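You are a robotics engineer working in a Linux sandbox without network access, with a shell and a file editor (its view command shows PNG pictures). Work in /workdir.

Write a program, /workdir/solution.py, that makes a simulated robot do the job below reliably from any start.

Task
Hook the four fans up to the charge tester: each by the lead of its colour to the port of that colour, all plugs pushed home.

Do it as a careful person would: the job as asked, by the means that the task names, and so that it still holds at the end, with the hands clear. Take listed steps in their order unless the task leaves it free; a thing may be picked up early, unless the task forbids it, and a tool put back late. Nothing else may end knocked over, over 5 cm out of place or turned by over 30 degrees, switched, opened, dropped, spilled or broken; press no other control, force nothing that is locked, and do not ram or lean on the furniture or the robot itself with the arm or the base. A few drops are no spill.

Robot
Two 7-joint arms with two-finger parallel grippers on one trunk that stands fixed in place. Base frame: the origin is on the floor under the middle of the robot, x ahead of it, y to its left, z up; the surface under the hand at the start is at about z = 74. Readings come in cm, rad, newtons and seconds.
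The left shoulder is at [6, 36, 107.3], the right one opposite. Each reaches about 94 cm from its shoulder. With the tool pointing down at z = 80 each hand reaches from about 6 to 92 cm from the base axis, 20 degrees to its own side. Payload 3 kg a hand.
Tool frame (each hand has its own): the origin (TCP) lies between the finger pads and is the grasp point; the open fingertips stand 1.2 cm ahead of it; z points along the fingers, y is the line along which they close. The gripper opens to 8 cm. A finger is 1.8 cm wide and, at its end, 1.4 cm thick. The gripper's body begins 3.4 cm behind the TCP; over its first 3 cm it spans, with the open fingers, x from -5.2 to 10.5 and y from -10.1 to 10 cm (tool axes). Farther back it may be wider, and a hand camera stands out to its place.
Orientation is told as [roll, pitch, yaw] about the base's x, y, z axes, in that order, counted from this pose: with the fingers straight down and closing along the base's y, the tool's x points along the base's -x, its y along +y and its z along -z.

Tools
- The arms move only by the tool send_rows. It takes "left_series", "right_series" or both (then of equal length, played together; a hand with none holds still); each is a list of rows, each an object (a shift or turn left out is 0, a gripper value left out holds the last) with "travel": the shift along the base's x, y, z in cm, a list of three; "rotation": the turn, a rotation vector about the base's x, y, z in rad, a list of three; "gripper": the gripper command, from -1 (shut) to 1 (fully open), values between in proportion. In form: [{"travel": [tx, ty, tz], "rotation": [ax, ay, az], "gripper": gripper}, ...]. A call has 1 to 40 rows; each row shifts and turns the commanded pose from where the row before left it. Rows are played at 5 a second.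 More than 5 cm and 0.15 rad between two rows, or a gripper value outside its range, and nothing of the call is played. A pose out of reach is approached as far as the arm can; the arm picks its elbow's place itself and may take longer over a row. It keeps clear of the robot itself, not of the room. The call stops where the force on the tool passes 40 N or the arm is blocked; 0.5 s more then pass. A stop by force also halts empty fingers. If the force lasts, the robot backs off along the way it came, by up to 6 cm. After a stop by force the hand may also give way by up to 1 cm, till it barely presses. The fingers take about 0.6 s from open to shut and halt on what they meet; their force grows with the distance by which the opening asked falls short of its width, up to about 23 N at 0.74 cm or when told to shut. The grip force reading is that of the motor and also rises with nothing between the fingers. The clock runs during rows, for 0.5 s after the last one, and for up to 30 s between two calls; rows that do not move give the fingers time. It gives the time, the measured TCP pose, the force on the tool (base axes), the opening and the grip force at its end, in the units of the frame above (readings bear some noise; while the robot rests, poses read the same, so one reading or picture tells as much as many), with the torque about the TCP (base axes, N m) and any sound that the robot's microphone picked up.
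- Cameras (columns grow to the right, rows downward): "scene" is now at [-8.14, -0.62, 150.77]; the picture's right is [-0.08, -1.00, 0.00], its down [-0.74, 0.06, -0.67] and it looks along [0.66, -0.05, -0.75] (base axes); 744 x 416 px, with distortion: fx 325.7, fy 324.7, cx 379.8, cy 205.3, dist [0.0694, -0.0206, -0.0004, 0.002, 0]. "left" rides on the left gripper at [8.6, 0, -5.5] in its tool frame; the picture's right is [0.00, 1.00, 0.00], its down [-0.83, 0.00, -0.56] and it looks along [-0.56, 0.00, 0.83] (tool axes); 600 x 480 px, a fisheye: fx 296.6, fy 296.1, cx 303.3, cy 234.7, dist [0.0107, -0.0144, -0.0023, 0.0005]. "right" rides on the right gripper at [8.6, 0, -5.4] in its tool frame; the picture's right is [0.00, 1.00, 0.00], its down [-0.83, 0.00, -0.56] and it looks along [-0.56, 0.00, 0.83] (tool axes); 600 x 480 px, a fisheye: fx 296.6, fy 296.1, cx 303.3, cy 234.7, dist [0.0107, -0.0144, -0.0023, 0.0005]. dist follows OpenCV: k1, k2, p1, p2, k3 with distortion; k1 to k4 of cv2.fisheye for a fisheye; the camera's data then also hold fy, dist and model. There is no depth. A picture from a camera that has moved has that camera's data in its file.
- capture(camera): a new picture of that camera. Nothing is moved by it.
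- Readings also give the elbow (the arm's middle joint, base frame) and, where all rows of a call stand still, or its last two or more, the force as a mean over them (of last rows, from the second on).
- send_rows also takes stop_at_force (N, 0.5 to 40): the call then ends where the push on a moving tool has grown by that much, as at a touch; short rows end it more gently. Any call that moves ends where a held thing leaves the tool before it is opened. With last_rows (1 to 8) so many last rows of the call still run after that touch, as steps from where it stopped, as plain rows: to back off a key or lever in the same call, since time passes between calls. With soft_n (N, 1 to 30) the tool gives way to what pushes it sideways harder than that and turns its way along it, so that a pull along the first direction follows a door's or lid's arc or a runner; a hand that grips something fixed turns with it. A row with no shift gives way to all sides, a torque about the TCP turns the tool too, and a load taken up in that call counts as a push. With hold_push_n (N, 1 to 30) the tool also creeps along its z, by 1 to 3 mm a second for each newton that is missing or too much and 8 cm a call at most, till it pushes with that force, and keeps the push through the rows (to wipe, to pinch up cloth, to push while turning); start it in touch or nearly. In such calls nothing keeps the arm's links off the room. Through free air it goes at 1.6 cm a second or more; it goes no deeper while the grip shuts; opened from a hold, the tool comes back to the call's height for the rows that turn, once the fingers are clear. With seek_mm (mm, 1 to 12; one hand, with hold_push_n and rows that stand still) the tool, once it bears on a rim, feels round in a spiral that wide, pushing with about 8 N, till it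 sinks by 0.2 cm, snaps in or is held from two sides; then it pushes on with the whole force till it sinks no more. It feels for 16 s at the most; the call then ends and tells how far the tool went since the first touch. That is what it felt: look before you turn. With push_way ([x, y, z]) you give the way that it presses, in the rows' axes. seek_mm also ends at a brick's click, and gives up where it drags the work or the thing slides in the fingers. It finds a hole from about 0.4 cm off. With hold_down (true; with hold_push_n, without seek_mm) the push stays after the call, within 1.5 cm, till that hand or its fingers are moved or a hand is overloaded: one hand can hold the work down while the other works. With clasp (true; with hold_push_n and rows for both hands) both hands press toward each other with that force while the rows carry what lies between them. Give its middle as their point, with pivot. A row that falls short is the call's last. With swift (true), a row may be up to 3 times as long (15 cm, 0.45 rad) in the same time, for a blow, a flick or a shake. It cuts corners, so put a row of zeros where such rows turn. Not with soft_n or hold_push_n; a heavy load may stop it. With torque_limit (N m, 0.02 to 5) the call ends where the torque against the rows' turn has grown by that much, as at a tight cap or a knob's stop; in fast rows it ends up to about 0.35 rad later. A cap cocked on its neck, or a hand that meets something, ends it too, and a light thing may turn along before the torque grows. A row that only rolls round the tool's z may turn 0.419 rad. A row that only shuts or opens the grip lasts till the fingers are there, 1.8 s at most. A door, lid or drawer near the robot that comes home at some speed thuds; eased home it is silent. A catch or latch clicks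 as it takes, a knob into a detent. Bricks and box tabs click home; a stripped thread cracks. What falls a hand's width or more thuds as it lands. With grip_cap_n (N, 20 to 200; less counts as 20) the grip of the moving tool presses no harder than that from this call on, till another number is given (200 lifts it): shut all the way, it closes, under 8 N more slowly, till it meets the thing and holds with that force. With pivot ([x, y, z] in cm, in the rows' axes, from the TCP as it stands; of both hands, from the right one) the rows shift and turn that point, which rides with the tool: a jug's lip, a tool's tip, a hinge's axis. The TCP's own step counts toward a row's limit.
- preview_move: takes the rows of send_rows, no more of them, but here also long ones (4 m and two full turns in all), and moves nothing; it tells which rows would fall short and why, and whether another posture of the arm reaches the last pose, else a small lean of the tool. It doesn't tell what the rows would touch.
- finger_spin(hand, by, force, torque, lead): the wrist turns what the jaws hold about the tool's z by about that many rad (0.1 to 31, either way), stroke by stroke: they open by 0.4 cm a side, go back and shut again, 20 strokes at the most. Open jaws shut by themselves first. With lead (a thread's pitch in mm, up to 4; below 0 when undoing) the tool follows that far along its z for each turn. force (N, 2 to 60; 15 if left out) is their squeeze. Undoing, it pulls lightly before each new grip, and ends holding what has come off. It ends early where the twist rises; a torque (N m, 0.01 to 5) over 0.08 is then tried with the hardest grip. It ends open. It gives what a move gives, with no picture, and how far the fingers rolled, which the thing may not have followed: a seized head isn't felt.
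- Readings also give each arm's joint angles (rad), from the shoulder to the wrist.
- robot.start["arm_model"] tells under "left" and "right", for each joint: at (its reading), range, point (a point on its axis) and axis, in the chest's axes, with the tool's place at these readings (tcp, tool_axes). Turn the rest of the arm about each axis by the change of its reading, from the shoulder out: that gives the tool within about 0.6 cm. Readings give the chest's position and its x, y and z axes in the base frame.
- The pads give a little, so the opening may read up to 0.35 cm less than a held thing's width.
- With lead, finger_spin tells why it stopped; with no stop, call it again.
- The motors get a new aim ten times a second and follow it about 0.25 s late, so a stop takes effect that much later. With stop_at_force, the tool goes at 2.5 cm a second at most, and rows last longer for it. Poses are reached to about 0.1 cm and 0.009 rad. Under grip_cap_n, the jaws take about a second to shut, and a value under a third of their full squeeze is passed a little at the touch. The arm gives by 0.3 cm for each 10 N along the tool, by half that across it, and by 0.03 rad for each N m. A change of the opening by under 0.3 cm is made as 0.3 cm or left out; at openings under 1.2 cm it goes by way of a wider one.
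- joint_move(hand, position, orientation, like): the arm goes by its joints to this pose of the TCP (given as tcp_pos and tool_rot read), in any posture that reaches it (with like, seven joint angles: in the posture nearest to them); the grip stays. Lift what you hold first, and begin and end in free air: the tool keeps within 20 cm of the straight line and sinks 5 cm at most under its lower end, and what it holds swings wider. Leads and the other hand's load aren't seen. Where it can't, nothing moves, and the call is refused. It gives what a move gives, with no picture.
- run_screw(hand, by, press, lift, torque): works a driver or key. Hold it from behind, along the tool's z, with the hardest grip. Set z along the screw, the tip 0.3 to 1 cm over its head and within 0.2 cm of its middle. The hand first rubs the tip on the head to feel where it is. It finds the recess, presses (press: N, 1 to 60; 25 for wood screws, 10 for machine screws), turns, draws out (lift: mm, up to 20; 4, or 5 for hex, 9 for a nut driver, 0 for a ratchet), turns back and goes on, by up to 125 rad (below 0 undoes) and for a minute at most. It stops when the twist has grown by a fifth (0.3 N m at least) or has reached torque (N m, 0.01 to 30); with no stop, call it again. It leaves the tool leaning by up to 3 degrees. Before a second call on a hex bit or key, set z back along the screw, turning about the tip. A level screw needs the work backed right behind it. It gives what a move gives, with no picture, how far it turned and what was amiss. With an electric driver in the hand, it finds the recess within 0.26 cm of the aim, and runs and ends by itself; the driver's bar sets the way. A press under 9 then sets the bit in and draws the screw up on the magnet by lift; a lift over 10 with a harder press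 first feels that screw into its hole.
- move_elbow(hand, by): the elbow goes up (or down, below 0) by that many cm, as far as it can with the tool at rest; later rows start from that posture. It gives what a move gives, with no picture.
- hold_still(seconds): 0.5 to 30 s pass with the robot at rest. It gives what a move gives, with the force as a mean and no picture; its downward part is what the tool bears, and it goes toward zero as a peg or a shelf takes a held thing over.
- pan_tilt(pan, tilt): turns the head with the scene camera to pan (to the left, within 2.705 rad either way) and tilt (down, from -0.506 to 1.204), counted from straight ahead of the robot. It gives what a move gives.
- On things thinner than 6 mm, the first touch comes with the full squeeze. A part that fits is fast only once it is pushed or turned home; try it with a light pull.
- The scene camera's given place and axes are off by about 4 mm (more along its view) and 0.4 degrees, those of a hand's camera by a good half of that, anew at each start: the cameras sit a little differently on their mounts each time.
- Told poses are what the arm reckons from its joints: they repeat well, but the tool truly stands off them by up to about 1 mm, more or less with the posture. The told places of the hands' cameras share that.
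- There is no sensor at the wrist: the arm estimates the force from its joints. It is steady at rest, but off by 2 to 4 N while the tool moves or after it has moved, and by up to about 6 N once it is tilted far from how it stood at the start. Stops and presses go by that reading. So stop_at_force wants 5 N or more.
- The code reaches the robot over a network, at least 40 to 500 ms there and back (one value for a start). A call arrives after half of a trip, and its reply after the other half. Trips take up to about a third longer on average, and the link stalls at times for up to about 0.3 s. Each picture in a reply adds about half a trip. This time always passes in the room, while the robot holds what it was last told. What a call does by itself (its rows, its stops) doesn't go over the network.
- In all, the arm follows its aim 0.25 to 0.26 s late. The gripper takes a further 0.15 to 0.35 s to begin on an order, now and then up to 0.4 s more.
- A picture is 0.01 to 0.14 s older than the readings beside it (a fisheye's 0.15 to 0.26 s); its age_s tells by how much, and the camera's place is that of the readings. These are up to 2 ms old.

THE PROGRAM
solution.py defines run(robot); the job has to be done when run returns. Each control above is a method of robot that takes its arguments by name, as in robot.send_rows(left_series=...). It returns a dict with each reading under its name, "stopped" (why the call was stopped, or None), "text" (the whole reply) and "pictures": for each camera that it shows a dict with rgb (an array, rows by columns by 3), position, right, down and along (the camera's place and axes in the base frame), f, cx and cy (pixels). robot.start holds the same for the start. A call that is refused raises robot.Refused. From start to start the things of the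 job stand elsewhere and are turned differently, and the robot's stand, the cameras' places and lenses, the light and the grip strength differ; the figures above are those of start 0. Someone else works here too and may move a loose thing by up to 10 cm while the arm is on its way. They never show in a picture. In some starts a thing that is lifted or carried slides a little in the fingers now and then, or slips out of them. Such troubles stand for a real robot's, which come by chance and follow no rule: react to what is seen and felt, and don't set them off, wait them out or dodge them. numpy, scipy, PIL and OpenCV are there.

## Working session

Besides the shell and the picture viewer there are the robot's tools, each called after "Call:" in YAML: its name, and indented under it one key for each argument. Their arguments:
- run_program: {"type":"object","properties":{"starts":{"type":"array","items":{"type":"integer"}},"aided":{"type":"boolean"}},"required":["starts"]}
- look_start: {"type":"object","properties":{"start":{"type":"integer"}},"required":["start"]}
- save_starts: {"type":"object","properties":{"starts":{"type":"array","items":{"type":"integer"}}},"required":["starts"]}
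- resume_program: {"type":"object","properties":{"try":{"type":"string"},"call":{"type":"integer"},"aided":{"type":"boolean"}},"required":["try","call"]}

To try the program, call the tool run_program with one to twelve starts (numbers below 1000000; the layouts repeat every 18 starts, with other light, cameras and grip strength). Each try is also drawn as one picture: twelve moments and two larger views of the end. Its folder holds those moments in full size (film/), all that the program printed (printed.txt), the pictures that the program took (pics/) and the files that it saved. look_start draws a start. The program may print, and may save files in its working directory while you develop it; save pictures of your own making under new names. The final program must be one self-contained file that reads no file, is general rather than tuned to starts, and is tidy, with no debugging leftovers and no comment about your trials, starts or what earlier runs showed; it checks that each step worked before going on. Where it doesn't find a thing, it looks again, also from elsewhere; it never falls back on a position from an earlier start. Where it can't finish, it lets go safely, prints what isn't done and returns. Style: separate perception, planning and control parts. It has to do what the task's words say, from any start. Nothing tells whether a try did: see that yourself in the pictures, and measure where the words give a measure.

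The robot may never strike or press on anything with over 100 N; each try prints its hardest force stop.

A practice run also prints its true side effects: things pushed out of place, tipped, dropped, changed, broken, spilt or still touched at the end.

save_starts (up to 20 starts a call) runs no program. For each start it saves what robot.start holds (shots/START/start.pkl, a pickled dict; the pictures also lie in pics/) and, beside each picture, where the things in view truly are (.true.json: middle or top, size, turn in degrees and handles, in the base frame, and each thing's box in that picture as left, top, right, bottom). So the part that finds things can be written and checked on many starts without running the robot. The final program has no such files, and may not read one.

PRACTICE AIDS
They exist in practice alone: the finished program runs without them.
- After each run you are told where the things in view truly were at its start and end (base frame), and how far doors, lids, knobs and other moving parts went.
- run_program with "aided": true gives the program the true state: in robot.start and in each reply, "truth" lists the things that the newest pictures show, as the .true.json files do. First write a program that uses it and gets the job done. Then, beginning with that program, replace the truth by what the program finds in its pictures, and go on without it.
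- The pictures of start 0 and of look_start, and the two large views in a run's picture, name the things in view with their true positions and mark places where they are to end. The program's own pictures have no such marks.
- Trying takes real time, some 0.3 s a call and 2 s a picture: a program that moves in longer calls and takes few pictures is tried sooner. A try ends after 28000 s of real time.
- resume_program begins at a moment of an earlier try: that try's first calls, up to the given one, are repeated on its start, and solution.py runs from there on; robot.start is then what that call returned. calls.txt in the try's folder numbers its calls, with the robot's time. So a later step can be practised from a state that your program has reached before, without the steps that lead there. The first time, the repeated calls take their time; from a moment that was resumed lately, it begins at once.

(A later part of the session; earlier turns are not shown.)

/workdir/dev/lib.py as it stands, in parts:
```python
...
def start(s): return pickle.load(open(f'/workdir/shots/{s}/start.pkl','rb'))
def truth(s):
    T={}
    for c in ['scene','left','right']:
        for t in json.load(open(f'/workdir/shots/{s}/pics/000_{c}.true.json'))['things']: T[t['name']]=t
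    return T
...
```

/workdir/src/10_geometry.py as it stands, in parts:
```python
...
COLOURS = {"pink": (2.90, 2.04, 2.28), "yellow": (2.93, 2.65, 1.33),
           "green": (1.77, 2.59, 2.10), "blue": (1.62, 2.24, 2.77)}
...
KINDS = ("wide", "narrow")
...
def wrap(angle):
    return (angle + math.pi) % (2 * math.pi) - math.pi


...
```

```bash
cd /workdir; cat src/50_plan.py src/70_control.py dev/lib.py dev/show.py dev/e3.py dev/e4.py dev/t_plugs.py
```

```text
# =============================================================================
# Planning
# =============================================================================

SIDE = {"left": 1, "right": -1}


@dataclass
class Stance:
    """A pose of a hand; its yaw is not wrapped, so it also tells how the wrist is wound."""
    pos: np.ndarray
    yaw: float = 0.0
    pitch: float = 0.0
    roll: float = 0.0

    @property
    def tool(self):
        return Pose(np.asarray(self.pos, float), tool_axes(self.yaw, self.pitch, self.roll))

    def shifted(self, by):
        return Stance(self.pos + np.asarray(by, float), self.yaw, self.pitch, self.roll)

    def at_height(self, height):
        return Stance(at_height(self.pos, height), self.yaw, self.pitch, self.roll)

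    def numbers(self):
        return np.array([*self.pos, self.yaw, self.pitch, self.roll])


def looking_at(target, distance, yaw, dip):
    """The stance in which the hand's camera looks down at the target by the angle dip."""
    sight = direction(yaw) * math.cos(dip) - UP * math.sin(dip)
    pitch = dip - CAMERA_DIP
    return Stance(target - distance * sight - tool_axes(yaw, pitch) @ CAMERA_PLACE, yaw, pitch)


# =============================================================================
# Control
# =============================================================================

ROWS_A_SECOND = 5
ROWS_A_CALL = 40


class Arms:
    """Moves the hands, works the fingers and takes pictures."""

    def __init__(self, robot):
        self.robot = robot
        self.readings = robot.start
        self.mounts = dict.fromkeys(HANDS)

    def stance(self, hand):
        pos = np.array(self.readings[f"{hand}_tcp_pos"], float)
        roll, pitch, yaw = self.readings[f"{hand}_tool_rot"]
        wound = SIDE[hand] * self.readings[f"{hand}_joint angles"][6] + bearing(pos - [6, 36 * SIDE[hand], 0])
        return Stance(pos, wound + wrap(yaw - wound), pitch, roll)

    def opening(self, hand):
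        return self.readings[f"{hand}_opening"]

    def heard(self, sound):
        return any(line.startswith("heard") and sound in line for line in self.readings["text"].splitlines())

    def _send(self, series, **options):
        """Play the rows; tells whether they ran to their end."""
        self.readings = self.robot.send_rows(**{f"{hand}_series": rows for hand, rows in series.items()}, **options)
        for h in series:  # DEV
            r = self.readings  # DEV
            print("    ", r["time"], h, r[h + "_tcp_pos"], r[h + "_tool_rot"], "F", r[h + "_wrist_force"], r[h + "_opening"], r[h + "_grasp_force"], np.round(r[h + "_joint angles"], 1).tolist(), [l[:100] for l in r["text"].splitlines() if l.startswith(("heard", "the ", "stop", "row"))])  # DEV
        return not self.readings["stopped"]

    def _rows(self, hand, way, speed, count=None):
        """Rows that run through the stances, easing in and out."""
        knots = np.array([s.numbers() for s in [self.stance(hand), *way]])
        legs = np.diff(knots, axis=0)
        cost = np.maximum(np.linalg.norm(legs[:, :3], axis=1) / (speed / ROWS_A_SECOND), np.abs(legs[:, 3:]).sum(axis=1) / 0.14)
        marks = np.concatenate([[0], np.cumsum(cost + 1e-6)])
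        count = count or math.ceil(marks[-1]) + 2
        pace = np.minimum(np.minimum(np.arange(1, count + 1), np.arange(count, 0, -1)), 3)
        times = np.concatenate([[0], np.cumsum(pace)]) * marks[-1] / pace.sum()
        steps = np.array([np.interp(times, marks, column) for column in knots.T]).T
        tools = [Stance(s[:3], *s[3:]).tool for s in steps]
        return [{"travel": (b.pos - a.pos).tolist(), "rotation": a.turn_to(b).tolist()} for a, b in zip(tools, tools[1:])]

    def move(self, hand, *way, speed=20.0, opening=None, touch=None, settle=False):
        """Go through the stances, with touch only till the push has grown by that much.

        Tells whether the hand got to the last one.
        """
        rows = self._rows(hand, way, speed) + [{}] * (2 if settle else 0)
        if opening is not None:
            rows[0]["gripper"] = opening / 4 - 1
        options = {} if touch is None else {"stop_at_force": touch}
        for first in range(0, len(rows), ROWS_A_CALL):
            if not self._send({hand: rows[first:first + ROWS_A_CALL]}, **options):
                break
        return self.is_at(hand, way[-1])

    def move_both(self, stances, opening=None):
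        count = max(len(self._rows(hand, [s], 20.0)) for hand, s in stances.items())
        series = {hand: self._rows(hand, [s], 20.0, count) + [{}, {}] for hand, s in stances.items()}
        for rows in series.values():
            if opening is not None:
                rows[0]["gripper"] = opening / 4 - 1
        for first in range(0, count + 2, ROWS_A_CALL):
            if not self._send({hand: rows[first:first + ROWS_A_CALL] for hand, rows in series.items()}):
                break

    def is_at(self, hand, stance, within=0.4):
        now = self.stance(hand).tool
        return np.linalg.norm(now.pos - stance.pos) < within and np.linalg.norm(now.turn_to(stance.tool)) < 0.04

    def grip(self, hand, opening):
        self._send({hand: [{"gripper": opening / 4 - 1}]})
        return self.opening(hand)

    def look(self, camera):
        r = self.robot.capture(camera=camera)  # DEV
        self.truth = r.get("truth", [])  # DEV
        return View(r["pictures"][camera], self.mounts.get(camera))

import glob,pickle,json,sys,os,numpy as np
for _f in sorted(glob.glob('/workdir/src/*.py')):
    exec(compile(open(_f).read(),_f,'exec'))
from util import load,save,montage
np.set_printoptions(precision=3,suppress=True,linewidth=200)
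def start(s): return pickle.load(open(f'/workdir/shots/{s}/start.pkl','rb'))
def truth(s):
    T={}
    for c in ['scene','left','right']:
        for t in json.load(open(f'/workdir/shots/{s}/pics/000_{c}.true.json'))['things']: T[t['name']]=t
    return T
def toolof(d,h): return Pose(np.array(d[h+'_tcp_pos'],float),tool_axes(*d[h+'_tool_rot'][::-1]))
def handviews(d):
    vs=[]
    for h in HANDS:
        v=View(d['pictures'][h],fit_mount(View(d['pictures'][h]),toolof(d,h)));v.mask_hand(toolof(d,h),8);vs.append(v)
    return vs
_CAM=Pose(np.array([8.57,0.0,-5.5]),np.array([[0,1,0],[-0.827,0,-0.562],[-0.562,0,0.827]]).T)
def runview(path,mount=None,opening=8):
    p=load(path);v=View(p,mount)
    if v.fisheye:
        v.tool=View(p).pose@_CAM.inverse();v.mask_hand(v.tool,opening)
    return v
def runmounts(run):
    out={}
    for h in HANDS:
        v=runview(f'{run}/pics/000_{h}');out[h]=fit_mount(v,v.tool)
    return out
def trueplug(t):
    k,c,_=t['name'].split();hd=math.radians(t['yaw']+90)
    return Plug(c,k,Pose(np.array(t['centre'])-direction(hd)*(0.2 if k=='wide' else 0.1),turned(hd)))
def drawplug(v,p,r=50,s=4):
    m=np.round(v.project(p.pose.pos)).astype(int)
    im=cv2.resize(cv2.getRectSubPix(v.rgb.astype(np.uint8),(2*r+1,2*r+1),(float(m[0]),float(m[1]))),None,fx=s,fy=s,interpolation=cv2.INTER_CUBIC)
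    for so in plug_solids(p.kind):
        q=(v.project(p.pose.outer(so))-m+r+0.5)*s-0.5
        cv2.polylines(im,[cv2.convexHull(np.round(q).astype(np.int32))],True,(255,0,0),1)
    cv2.putText(im,f'{p.kind} {p.misfit:.3f}',(3,15),0,0.5,(255,255,255),1)
    return im
from util import *
run=glob.glob(f'/workdir/runs/{int(sys.argv[1]):03d}_*')[0]
fs=[f for f in sorted(glob.glob(run+'/pics/*.png')) if '/000_' not in f]
sel=eval('fs['+sys.argv[2]+']') if ':' in sys.argv[2] else [fs[int(i)] for i in sys.argv[2].split(',')]
ims=[]
for f in sel:
    im=load(f)['rgb']
    if 'scene' not in f: im=im[::-1,::-1].copy()
    else: im=cv2.resize(im[60:300,230:530],(600,480),interpolation=cv2.INTER_CUBIC)
    cv2.putText(im,f'{fs.index(f)} '+os.path.basename(f),(5,470),0,0.6,(255,255,0),2); ims.append(im)
M=montage(ims,3 if len(ims)<=9 else 4); s=min(1,1500/M.shape[1])
save('a',cv2.resize(M,None,fx=s,fy=s,interpolation=cv2.INTER_AREA)); print(len(fs))

def run(robot):
    np.set_printoptions(precision=3, suppress=True, linewidth=200)
    a = Arms(robot)
    for h in HANDS:
        a.mounts[h] = fit_mount(View(robot.start["pictures"][h]), a.stance(h).tool)
    print("mounts", {h: m.tolist() for h, m in a.mounts.items()})
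    a.move_both({h: looking_at(at_height((62, 20 * SIDE[h]), 0), 42, 0, 1.2) for h in HANDS})
    views = [a.look(h) for h in HANDS]
    T = {t["name"]: t for t in robot.start["truth"]}
    for h, v in zip(HANDS, views): print("again", fit_mount(v, a.stance(h).tool))
    b = find_bench(views)
    print(b.frame)
    near = []
    for h, o in (HANDS, HANDS[::-1]):
        a.move(o, Stance(np.array([45, 45 * SIDE[o], 100.0])))
        for y in (31, 19, 6, -6):
            a.move(h, looking_at(b.frame.outer([0, y * SIDE[h], SOCKET_HEIGHT]), 17, b.frame.heading, 0.6), settle=True)
            near.append(a.look(h))
        for k, s in b.sockets.items():
            r = locate_socket(near[-4:], s, k)
            if r is not None and k[1] == "narrow": print("   heading", math.degrees(r.heading))
    def tr(n):
        a.look("scene"); t = a.truth; a.look(h); print({x["name"]: (x["centre"], x["yaw"], x["tilt"], x["foot_top_z"]) for x in t + a.truth if n in x["name"] and "plug" in x["name"]})
    for h, n in (("right", "wide yellow plug"), ("left", "narrow yellow plug")):
        c = np.array(T[n]["centre"]); e = direction(math.radians(T[n]["yaw"] + 90))
        s = Stance(at_height(c - 0.5 * e, 1 + FINGERTIP))
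        a.move(h, s.at_height(10), opening=0)
        a.move(h, s.shifted([0, 0, 1.2]), touch=8); tr("yellow")
        a.move(h, s.shifted([0, 0, -0.4]), speed=0.8, touch=6); tr("yellow")
        a.move(h, a.stance(h).shifted(np.array([-12, 0, 0]) - 3 * e), speed=4); tr("yellow")
        a.move(h, a.stance(h).at_height(10)); tr("yellow")
        a.move(h, Stance(np.array([45, 45 * SIDE[h], 100.0])))

def run(robot):
    np.set_printoptions(precision=3, suppress=True, linewidth=200)
    a = Arms(robot)
    def tr(n, c=None):
        a.look(c or h); T = {x["name"]: (x["centre"], x["yaw"], x["tilt"], x["foot_top_z"]) for x in a.truth if n in x["name"] and "plug" in x["name"]}; print(T); return T
    T = {t["name"]: t for t in robot.start["truth"]}
    a.move("left", Stance(np.array([45, 45, 100.0])))
    for h, n, tip, pitch in (("right", "wide yellow", 0.45, -0.25), ("right", "narrow pink", 0.35, -0.25), ("right", "narrow green", 0.55, -0.25), ("left", "narrow yellow", 0.45, -0.25), ("left", "wide pink", 0.35, -0.25), ("left", "wide green", 0.55, -0.25)):
        t = T[n + " plug"]
        if n == "narrow yellow": a.move("right", Stance(np.array([45, -45, 100.0])))
        yaw = (math.radians(t["yaw"]) + math.pi / 2) % math.pi - math.pi / 2
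        s = Stance(at_height(t["centre"], tip) - tool_axes(yaw, pitch)[:, 2] * FINGERTIP, yaw, pitch)
        print(n, tip, t["centre"], s.pos)
        a.move(h, s.at_height(8), opening=7)
        a.move(h, s.shifted([0, 0, 1.5]), speed=8)
        a.move(h, s, speed=1.5, touch=7); tr(n)
        a.grip(h, 0); tr(n)
        a.move(h, s.shifted([-2, 0, 6]), speed=8); tr(n)
        a.move(h, s.shifted([-2, 0, 0.3]), speed=8)
        a.grip(h, 7)
        a.move(h, s.shifted([-2, 0, 7]))
from lib import *
import time
ims=[]
for s in (13,10,2):
    run=f'../runs/007_start{s}';M=runmounts(run)
    fs=[f for f in sorted(glob.glob(run+'/pics/*.png')) if '/000_' not in f][:2]
    vs=[runview(f,M['left' if 'left' in f else 'right']) for f in fs]
    b=find_bench(handviews(start(s))+vs)
    tb=find_table(vs,b.frame);print(b.frame.pos,tb.low,tb.high)
    t0=time.time()
    sc=read_scene(vs,sheet(b.frame.shifted(0.55*UP),(tb.low[0],15),(tb.low[1],tb.high[1]),0.15),b.fixtures(),set(b.sockets));print(time.time()-t0)
    T=truth(s)
    for p in sc.plugs:
        t=trueplug(T[f'{p.kind} {p.colour} plug']);print(s,p.key,round(p.misfit,3),t.pose.inner(p.pose.pos),round(math.degrees(wrap(p.pose.heading-t.pose.heading)),1))
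        ims.append(drawplug(min(vs,key=lambda v:np.linalg.norm(v.pose.pos-p.pose.pos)),p,22,5))
run='../runs/002_start0';M=runmounts(run);T=truth(0)
for n in ['022_right','024_right','029_left','032_left','038_left']:
    v=runview(f'{run}/pics/{n}',M[n[4:]])
    for t in T.values():
        if 'plug' not in t['name']: continue
        t=trueplug(t)
        if np.linalg.norm(t.pose.pos-v.pose.pos)>19 or not v.sample(v.clear,t.pose.pos[None,None])[0,0]: continue
        sc=read_scene([v],sheet(Pose(t.pose.pos,np.eye(3)),(-6,6),(-6,6),0.1),[],{(t.colour,k) for k in KINDS},True)
        for p in sc.plugs:
            print(n,t.key,p.key,p.on_edge,t.pose.inner(p.pose.pos),round(math.degrees(wrap(p.pose.heading-t.pose.heading)),1),[(q.kind,q.on_edge,round(float(q.misfit),3)) for q in read_plug(v,v.unhidden([]),t.colour,p.pose.pos,p.pose.heading,True)][:2])
            ims.append(drawplug(v,p,56,2))
save('a',montage(ims,8))
```

View /workdir/start0/pics/000_scene.png

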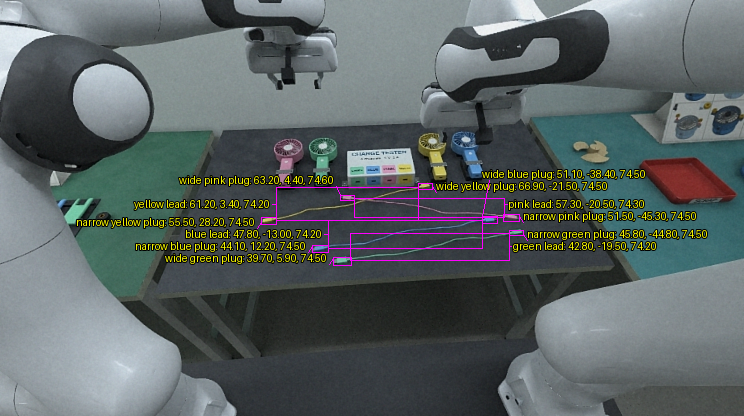

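```bash
cd /workdir; cat dev/e2.py dev/mot.py dev/util.py; ls runs/005_start0 runs/004_start0; cat runs/005_start0/printed.txt | cut -c1-260 | tail -70
```

```text
def run(robot):
    a = Arms(robot)
    a.send("left", [{"gripper": -0.2}])
    a.go("left", a.pos("left") + [-1, 0, 10], DOWN)
    a.go("left", [35, 50, 105], DOWN)
    h = "right"
    a.go(h, [50, -30, 95], DOWN)
    a.pick(h, [45, -39.8], -90, 0.35)
    a.go(h, [48, -20, 84], DOWN, step=2); a.cap("scene", "green")
    a.go(h, [52, 5, 84], DOWN, step=2); a.cap(h, "green")
    a.plug(h, [67.2, 12.17], "green")
    a.go(h, [45, -35, 105], DOWN); a.cap("scene", "green", "blue")
    a.pick(h, [51.1, -38.4], -85)
    a.go(h, [50, -20, 110], DOWN, step=3); a.cap("scene", "blue")
    a.go(h, [48, -20, 130], DOWN, step=3); a.cap("scene", "blue"); a.cap(h, "blue"); a.cap("left", "blue")

class Arms:
    def __init__(self, robot):
        self.robot = robot
        self.last = robot.start
    def pos(self, h): return np.array(self.last[h + "_tcp_pos"], float)
    def rot(self, h): return Rot.from_euler("xyz", self.last[h + "_tool_rot"]).as_matrix() @ DOWN
    def rows(self, h, p, R, grip=None, step=4.0, turn=0.14, still=0):
        d = np.asarray(p, float) - self.pos(h)
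        w = Rot.from_matrix(R @ self.rot(h).T).as_rotvec() if R is not None else np.zeros(3)
        n = max(1, math.ceil(np.linalg.norm(d) / step), math.ceil(np.linalg.norm(w) / turn))
        rows = [{"travel": (d / n).tolist(), "rotation": (w / n).tolist()} for _ in range(n)]
        if grip is not None: rows[0]["gripper"] = grip
        return rows + [{} for _ in range(still)]
    def go(self, h, p, R=None, grip=None, step=4.0, still=0, **kw):
        self.last = self.robot.send_rows(**{h + "_series": self.rows(h, p, R, grip, step, still=still)}, **kw)
        self.tell(h)
        return self.last
    def send(self, h, rows, **kw):
        self.last = self.robot.send_rows(**{h + "_series": rows}, **kw)
        self.tell(h)
        return self.last
    def tell(self, h):
        r = self.last
        print(r["time"], h, r[h + "_tcp_pos"], r[h + "_tool_rot"], "F", r[h + "_wrist_force"], "T", r[h + "_torque"], r[h + "_opening"], r[h + "_grasp_force"], (r["stopped"] or "")[:110])
    def look(self, h, target, dist, yaw, elev):
        """camera looks at target from dist, heading yaw, elev below level"""
        R = tool_axes(yaw, elev - 0.974)
        d = np.array([math.cos(yaw) * math.cos(elev), math.sin(yaw) * math.cos(elev), -math.sin(elev)])
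        cam = np.asarray(target) - dist * d
        self.go(h, cam - R @ [8.6, 0, -5.5], R)
        return self.robot.capture(camera=h)
    def cap(self, c, *names):
        r = self.robot.capture(camera=c)
        print("   ", c, [(x["name"], x["centre"], x["yaw"], x["tilt"], x["foot_top_z"]) for x in r.get("truth", []) if "plug" in x["name"] and any(n in x["name"] for n in names)])
        return r
    def extra(self):
        print("   >>", [l for l in self.last["text"].split("\n") if not l.startswith(("left_", "right_", "chest", "head", "time"))])
    def pick(self, h, xy, heading, back=0.45, flip=0):
        yaw = math.radians(heading); e = np.array([math.cos(yaw), math.sin(yaw), 0])
        p = np.array([xy[0], xy[1], 75.33]) - back * e
        R = tool_axes(yaw + flip * math.pi)
        self.go(h, p + [0, 0, 10], R, grip=-0.1)
        self.go(h, p + [0, 0, 1], R, step=2)
        self.go(h, p, R, step=0.5, stop_at_force=8)
        self.send(h, [{"gripper": -1}])
        self.go(h, p + [0, 0, 6], R, step=1.5)
    def plug(self, h, s, *names):
        self.go(h, [s[0] - 7, s[1], 81], DOWN, step=2, still=2)
        self.go(h, [s[0] - 3.4, s[1], 78.45], DOWN, step=1, still=2); self.cap(h, *names)
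        self.send(h, [{} for _ in range(10)], hold_push_n=25, seek_mm=4, push_way=[1, 0, 0]); self.extra()
        self.send(h, [{"gripper": -0.2}]); self.cap(h, *names)
        self.go(h, self.pos(h) + [-1, 0, 10], DOWN); self.cap(h, *names)
import sys, json, glob, os, pickle
sys.path.insert(0,'/workdir/dev')
from base import *
def load(path):
    path=path.replace('.png','').replace('.json','')
    d=json.load(open(path+'.json')); d['rgb']=cv2.imread(path+'.png')[:,:,::-1].copy(); return d
def save(name,rgb): cv2.imwrite('/workdir/pics/'+name+'.png',np.ascontiguousarray(np.clip(rgb,0,255).astype(np.uint8)[:,:,::-1]))
def montage(ims,cols):
    h=max(i.shape[0] for i in ims); w=max(i.shape[1] for i in ims)
    rows=(len(ims)+cols-1)//cols
    M=np.zeros((rows*h,cols*w,3),np.uint8)
    for k,i in enumerate(ims):
        if i.ndim==2: i=np.dstack([i]*3)
        M[k//cols*h:k//cols*h+i.shape[0],k%cols*w:k%cols*w+i.shape[1]]=np.clip(i,0,255)
    return M
def tri(vs,pxs):
    A=np.zeros((3,3));b=np.zeros(3)
    for v,p in zip(vs,pxs):
        d=v.rays(p);M=np.eye(3)-np.outer(d,d);A+=M;b+=M@v.pos
    X=np.linalg.solve(A,b)
    return X,[np.round(v.project(X)-p,1) for v,p in zip(vs,pxs)]
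np.set_printoptions(precision=3,suppress=True,linewidth=200)
def rect(v,o,eu,ev,ru,rv,res,grid=1.0):
    us=np.arange(ru[0],ru[1],res);vs=np.arange(rv[0],rv[1],res)
    P=np.array(o,float)+us[None,:,None]*np.array(eu,float)+vs[:,None,None]*np.array(ev,float)
    q=v.project(P).astype(np.float32)
    im=cv2.remap(v.rgb,q[...,0],q[...,1],cv2.INTER_CUBIC)
    if grid:
        for a in np.arange(np.ceil(ru[0]/grid)*grid,ru[1],grid):
            for b in np.arange(np.ceil(rv[0]/grid)*grid,rv[1],grid):
                cv2.circle(im,(int(round((a-ru[0])/res)),int(round((b-rv[0])/res))),3 if a==0 and b==0 else 1,(255,0,0),-1)
    return im
runs/004_start0:
calls.txt
film
film.png
pics
printed.txt
solution.py

runs/005_start0:
calls.txt
film
film.png
pics
printed.txt
solution.py
31.2 left [65.54, 0.74, 78.53] [0.009, 0.032, -0.005] F [-1.5, 1.7, -0.4] T [-0.22, -0.14, 0.01] 3.23 0.0 
32.7 left [64.54, 0.79, 88.4] [-0.002, 0.003, -0.003] F [0.4, 0.2, -1.5] T [-0.08, -0.02, 0.0] 3.23 0.0 
36.4 left [35.0, 49.86, 105.1] [-0.002, -0.002, -0.005] F [1.0, -0.7, 0.8] T [0.22, 0.02, -0.14] 3.23 0.1 
39.2 right [49.96, -30.06, 95.07] [0.004, 0.002, -0.002] F [-1.0, -1.4, -1.8] T [0.11, -0.04, 0.0] 8.0 0.1 
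42.2 right [45.02, -39.35, 85.41] [-0.005, 0.0, -1.571] F [-0.6, 0.4, 0.4] T [-0.11, 0.19, 0.04] 3.56 0.0 
43.8 right [45.0, -39.49, 76.28] [0.002, 0.0, -1.569] F [-1.3, 0.3, -0.3] T [-0.16, -0.19, -0.01] 3.56 0.0 
44.8 right [45.0, -39.49, 75.28] [0.0, 0.0, -1.569] F [-2.0, -0.4, 0.3] T [-0.13, -0.19, 0.05] 3.56 0.0 
46.0 right [45.01, -39.49, 75.28] [0.0, 0.0, -1.569] F [-1.8, -0.4, 0.2] T [-0.13, -0.18, 0.04] 1.24 22.7 
47.7 right [45.05, -39.37, 81.35] [0.0, 0.0, -1.569] F [-2.0, -1.3, -2.1] T [-0.11, -0.19, 0.04] 1.24 22.5 
50.7 right [48.08, -20.12, 84.02] [-0.003, 0.0, -0.003] F [-0.7, -1.5, -0.3] T [0.1, -0.23, -0.05] 1.24 22.8 
    scene [('wide green plug', [65.9, 0.8, 77.6], -90.0, 89, [77.1, 78.2]), ('narrow green plug', [48.3, -20.1, 83.2], -91.0, 90, [82.7, 83.7])]
54.1 right [51.93, 4.97, 83.99] [0.002, 0.0, 0.0] F [-0.7, -1.1, -1.6] T [-0.02, -0.14, 0.06] 1.24 23.1 
    right [('wide green plug', [65.9, 0.8, 77.6], -90.0, 89, [77.1, 78.2]), ('narrow green plug', [52.2, 4.9, 83.2], -90.0, 90, [82.7, 83.7])]
56.5 right [60.18, 12.18, 80.98] [0.0, -0.004, 0.0] F [-1.0, 0.7, -1.0] T [-0.15, -0.28, 0.07] 1.24 22.7 
58.5 right [63.81, 12.16, 78.44] [0.0, -0.004, 0.0] F [-1.1, -2.6, 0.2] T [0.02, -0.15, -0.06] 1.24 23.3 
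    right [('wide green plug', [65.9, 0.8, 77.6], -90.0, 90, [77.1, 78.1]), ('narrow green plug', [64.1, 12.1, 77.6], -90.0, 90, [77.1, 78.1])]
64.5 right [65.54, 12.51, 78.4] [-0.005, 0.031, -0.002] F [-1.8, -1.8, 0.2] T [-0.01, -0.19, 0.02] 1.24 23.3 stopped in row 10 (right hand): it sank and bears again, or is held from two sides; the commanded pose is now 
   >> ["right joints allow a turn about the tool's z of: [1.396, -4.538]", 'the right tool went since the first touch: [0.67, 0.26, 0.03]', 'heard: snap', 'stopped in row 10 (right hand): it sank and bears again, or is held from two sides; the commanded pose i
65.7 right [65.54, 12.51, 78.41] [-0.005, 0.03, -0.002] F [-2.2, -1.7, 0.9] T [0.0, -0.25, -0.02] 3.23 0.2 
    right [('wide green plug', [65.9, 0.8, 77.6], -91.0, 90, [77.1, 78.1]), ('narrow green plug', [65.8, 12.5, 77.6], -90.0, 91, [77.1, 78.1])]
67.3 right [64.57, 12.53, 88.41] [0.0, 0.004, 0.0] F [-0.5, -1.4, -0.2] T [-0.02, -0.03, -0.03] 3.23 0.0 
    right [('wide green plug', [65.9, 0.8, 77.6], -91.0, 90, [77.1, 78.1]), ('narrow green plug', [65.8, 12.5, 77.6], -90.0, 91, [77.1, 78.1])]
70.9 right [44.91, -35.1, 104.93] [0.001, -0.002, 0.002] F [-1.3, 0.2, -1.1] T [0.05, -0.03, 0.24] 3.23 0.1 
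    scene [('wide green plug', [65.9, 0.8, 77.6], -91.0, 90, [77.1, 78.1]), ('narrow green plug', [65.8, 12.5, 77.6], -90.0, 91, [77.1, 78.1]), ('wide blue plug', [51.1, -38.4, 74.5], -175.0, 90, [74.0, 75.0]), ('narrow blue plug', [44.1, 12.2, 74.5], 8.0, 90,
73.9 right [51.16, -37.87, 85.38] [0.0, -0.002, -1.485] F [-0.8, -0.5, -0.8] T [-0.06, -0.08, 0.12] 3.62 0.0 
75.5 right [51.03, -38.01, 76.37] [0.002, -0.002, -1.482] F [-2.9, 0.6, -1.3] T [-0.1, -0.26, 0.13] 3.62 0.1 
77.1 right [51.08, -37.96, 75.64] [0.002, -0.002, -1.482] F [0.7, -0.2, 1.1] T [-0.08, 0.01, 0.13] 3.62 0.1 stopped in row 3 (right hand): the force on the tool changed by as much as was asked; the commanded pose now l
78.3 right [51.09, -37.95, 75.65] [0.002, -0.002, -1.482] F [0.8, -0.1, 0.6] T [-0.09, 0.03, 0.13] 1.61 22.9 
79.9 right [50.99, -38.0, 81.27] [-0.004, -0.002, -1.484] F [-1.9, 0.1, -0.7] T [-0.07, -0.02, -0.09] 1.61 23.1 
82.9 right [50.0, -20.0, 110.01] [-0.004, 0.003, 0.004] F [-0.6, -1.6, -0.4] T [0.14, -0.12, -0.05] 1.61 23.3 
    scene [('wide blue plug', [50.4, -20.0, 108.9], -91.0, 90, [108.4, 109.4]), ('narrow blue plug', [43.2, 7.2, 75.1], 83.0, 73, [73.8, 76.3])]
85.1 right [48.03, -20.02, 129.96] [0.005, 0.0, -0.009] F [-1.2, -1.5, -2.4] T [0.1, 0.1, 0.04] 1.61 23.1 
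    scene [('wide blue plug', [48.4, -20.0, 128.8], -92.0, 90, [128.3, 129.3]), ('narrow blue plug', [41.5, -14.9, 82.3], 89.0, 8, [80.0, 84.5])]
    right [('wide blue plug', [48.4, -20.0, 128.8], -92.0, 90, [128.3, 129.3]), ('narrow blue plug', [40.9, -13.3, 82.5], 86.0, 7, [80.2, 84.7])]
    left [('wide blue plug', [48.4, -20.0, 128.8], -92.0, 90, [128.3, 129.3]), ('narrow blue plug', [40.9, -13.9, 82.4], 88.0, 10, [80.1, 84.6])]
```

View /workdir/runs/005_start0/film.png

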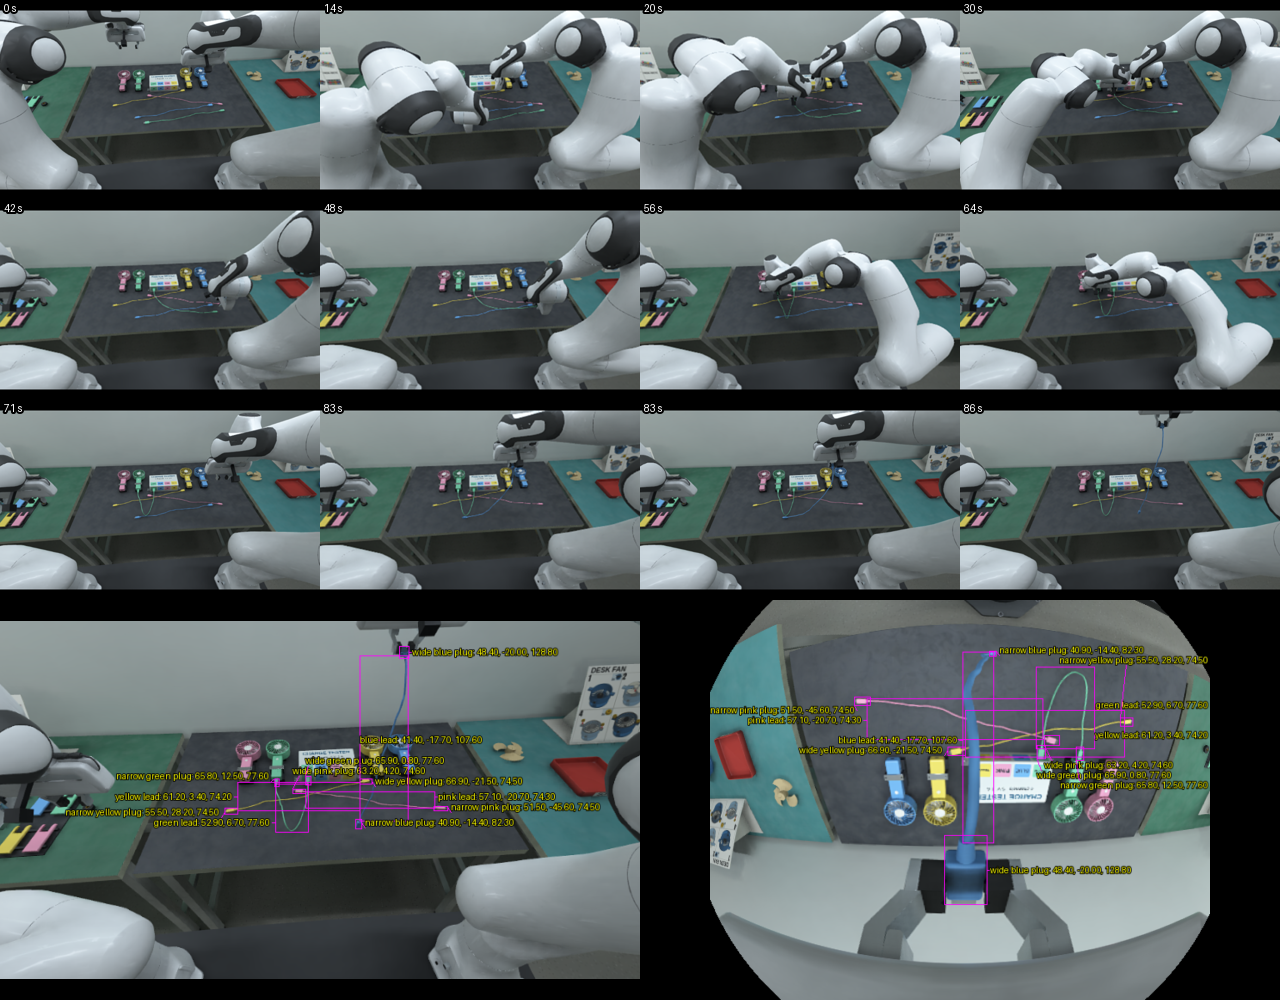

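```bash
cd /workdir/dev; cat > t_lay.py <<'E'
from lib import *
for s in range(18):
    T=truth(s)
    print(s,[ (k,) for k in T if 'plug' not in k and 'lead' not in k][:3], end=' ')
    for c in COLOURS:
        for k in KINDS:
            t=T.get(f'{k} {c} plug')
            if t: print(c[0]+k[0],f"({t['centre'][0]:.0f},{t['centre'][1]:.0f},{wrap(math.radians(t['yaw']+90))*57.3:.0f})",end=' ')
    print()
d=start(0);print(d.keys());print(d['arm_model']['left']);print(d['text'])
E
python3 t_lay.py
```

```text
0 [] pw (63,4,76) pn (52,-45,-106) yw (67,-22,-77) yn (56,28,103) gw (40,6,97) gn (46,-45,-83) bw (51,-38,-85) bn (44,12,98) 
1 [] pw (47,15,88) pn (46,-36,-92) yw (50,-28,-104) yn (62,22,75) gw (33,32,93) gn (35,-20,-87) bw (43,-30,-84) bn (38,21,96) 
2 [] pw (59,19,93) pn (57,-31,-67) yw (66,-29,-92) yn (68,22,88) gw (46,19,86) gn (43,-32,-94) bw (63,-43,-80) bn (54,7,95) 
3 [] pw (42,24,101) pn (52,-26,-79) yw (48,-36,-86) yn (53,15,90) gw (28,20,104) gn (35,-30,-97) bw (40,-37,-95) bn (42,14,93) 
4 [] pw (61,11,83) pn (55,-40,-96) yw (63,-26,-86) yn (59,25,90) gw (40,33,96) gn (46,-18,-84) bw (58,-32,-72) bn (50,18,103) 
5 [] pw (69,16,89) pn (63,-34,-97) yw (69,-24,-93) yn (62,26,89) gw (46,18,85) gn (42,-33,-95) bw (51,-25,-90) bn (51,26,90) 
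6 [] pw (64,25,92) pn (57,-25,-103) yw (64,-32,-94) yn (69,19,85) gw (60,7,90) gn (62,-44,-91) bw (69,-34,-79) bn (56,15,101) 
7 [] pw (64,17,87) pn (76,-31,-58) yw (68,-36,-102) yn (80,14,72) gw (60,8,93) gn (61,-42,-107) bw (66,-50,-82) bn (57,-0,96) 
8 [] pw (56,38,95) pn (60,-13,-86) yw (53,-29,-93) yn (56,22,87) gw (40,20,120) gn (45,-30,-95) bw (39,-20,-100) bn (48,30,81) 
9 [] pw (57,10,95) pn (48,-39,-100) yw (56,-38,-88) yn (52,12,95) gw (39,4,93) gn (42,-47,-87) bw (52,-38,-67) bn (44,12,99) 
10 [] pw (62,30,87) pn (62,-21,-83) yw (64,-23,-90) yn (65,28,89) gw (49,24,90) gn (49,-27,-90) bw (59,-28,-87) bn (56,23,93) 
11 [] pw (50,22,104) pn (62,-27,-77) yw (62,-15,-80) yn (54,35,100) gw (38,36,97) gn (44,-15,-83) bw (49,-16,-90) bn (50,35,90) 
12 [] pw (64,6,94) pn (63,-45,-76) yw (60,-38,-100) yn (68,12,80) gw (38,27,94) gn (42,-24,-86) bw (48,-38,-98) bn (56,12,82) 
13 [] pw (45,24,91) pn (46,-27,-91) yw (60,-40,-92) yn (61,11,88) gw (37,21,92) gn (38,-30,-88) bw (43,-35,-90) bn (47,15,68) 
14 [] pw (60,21,77) pn (48,-28,-100) yw (65,-38,-87) yn (62,13,93) gw (43,8,89) gn (42,-43,-91) bw (56,-48,-83) bn (48,2,95) 
15 [] pw (51,33,95) pn (55,-18,-85) yw (60,-11,-96) yn (65,40,84) gw (40,41,101) gn (50,-9,-79) bw (58,-26,-95) bn (62,25,85) 
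16 [] pw (61,21,88) pn (59,-30,-92) yw (55,-39,-88) yn (53,12,92) gw (37,1,95) gn (41,-50,-85) bw (51,-45,-87) bn (49,6,93) 
17 [] pw (55,18,100) pn (64,-33,-80) yw (68,-30,-85) yn (63,21,95) gw (46,32,89) gn (45,-19,-91) bw (54,-15,-85) bn (50,36,95) 
dict_keys(['stopped', 'text', 'time', 'left_tcp_pos', 'left_tool_rot', 'left_wrist_force', 'left_torque', 'left_opening', 'left_grasp_force', 'left_joint angles', 'left_elbow', 'right_tcp_pos', 'right_tool_rot', 'right_wrist_force', 'right_torque', 'right_opening', 'right_grasp_force', 'right_joint angles', 'right_elbow', 'chest position', 'chest axes', 'head pan, tilt', 'pictures', 'arm_model'])
{'at': [0.24225, 0.33423, 0.12287, 1.51826, -0.04206, 1.29085, 0.36966], 'range': [[-2.86234, 2.86234], [-1.72788, 1.72788], [-2.86234, 2.86234], [0.10472, 3.03687], [-2.86234, 2.86234], [-0.57596, 3.12414], [-3.64774, 2.07694]], 'point': [[6.0, 36.0, 0.0], [6.0, 36.0, 0.0], [16.06, 33.51, 29.85], [23.33, 30.68, 27.17], [59.99, 16.83, 24.51], [59.99, 16.83, 24.51], [68.2, 13.64, 13.82]], 'axis': [[0.0, 0.0, -1.0], [0.2399, 0.9708, 0.0], [-0.3184, 0.0787, -0.9447], [0.3505, 0.9357, -0.0402], [-0.8963, 0.3476, 0.2755], [0.3617, 0.9323, 0.0003], [-0.0009, 0.0001, 1.0]], 'slides': [False, False, False, False, False, False, False], 'tcp': [68.21, 13.64, 3.82], 'tool_axes': [[-1.0, 0.0005, -0.0009], [0.0005, 1.0, -0.0001], [0.0009, -0.0001, -1.0]]}
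time: 0.0
left_tcp_pos: [68.22, 13.63, 111.11]
left_tool_rot: [0.0, -0.002, 0.0]
left_wrist_force: [0.0, 0.0, 0.0]
left_torque: [0.0, 0.0, 0.0]
left_opening: 8.0
left_grasp_force: 0.1
left_joint angles: [0.243, 0.333, 0.122, 1.518, -0.042, 1.292, 0.37]
left_elbow: [23.29, 30.71, 134.49]
right_tcp_pos: [48.35, -23.59, 108.27]
right_tool_rot: [0.0, 0.0, 0.0]
right_wrist_force: [0.0, 0.0, 0.0]
right_torque: [0.0, 0.0, 0.0]
right_opening: 8.0
right_grasp_force: 0.0
right_joint angles: [0.129, -0.333, 0.147, 2.391, 0.054, 1.079, 0.241]
right_elbow: [3.3, -35.1, 139.8]
chest position: [-0.0, -0.01, 107.31]
chest axes: [[1.0, -0.0002, 0.0], [0.0002, 1.0, 0.0], [0.0, 0.0, 1.0]]
head pan, tilt: [-0.075, 0.843]
```

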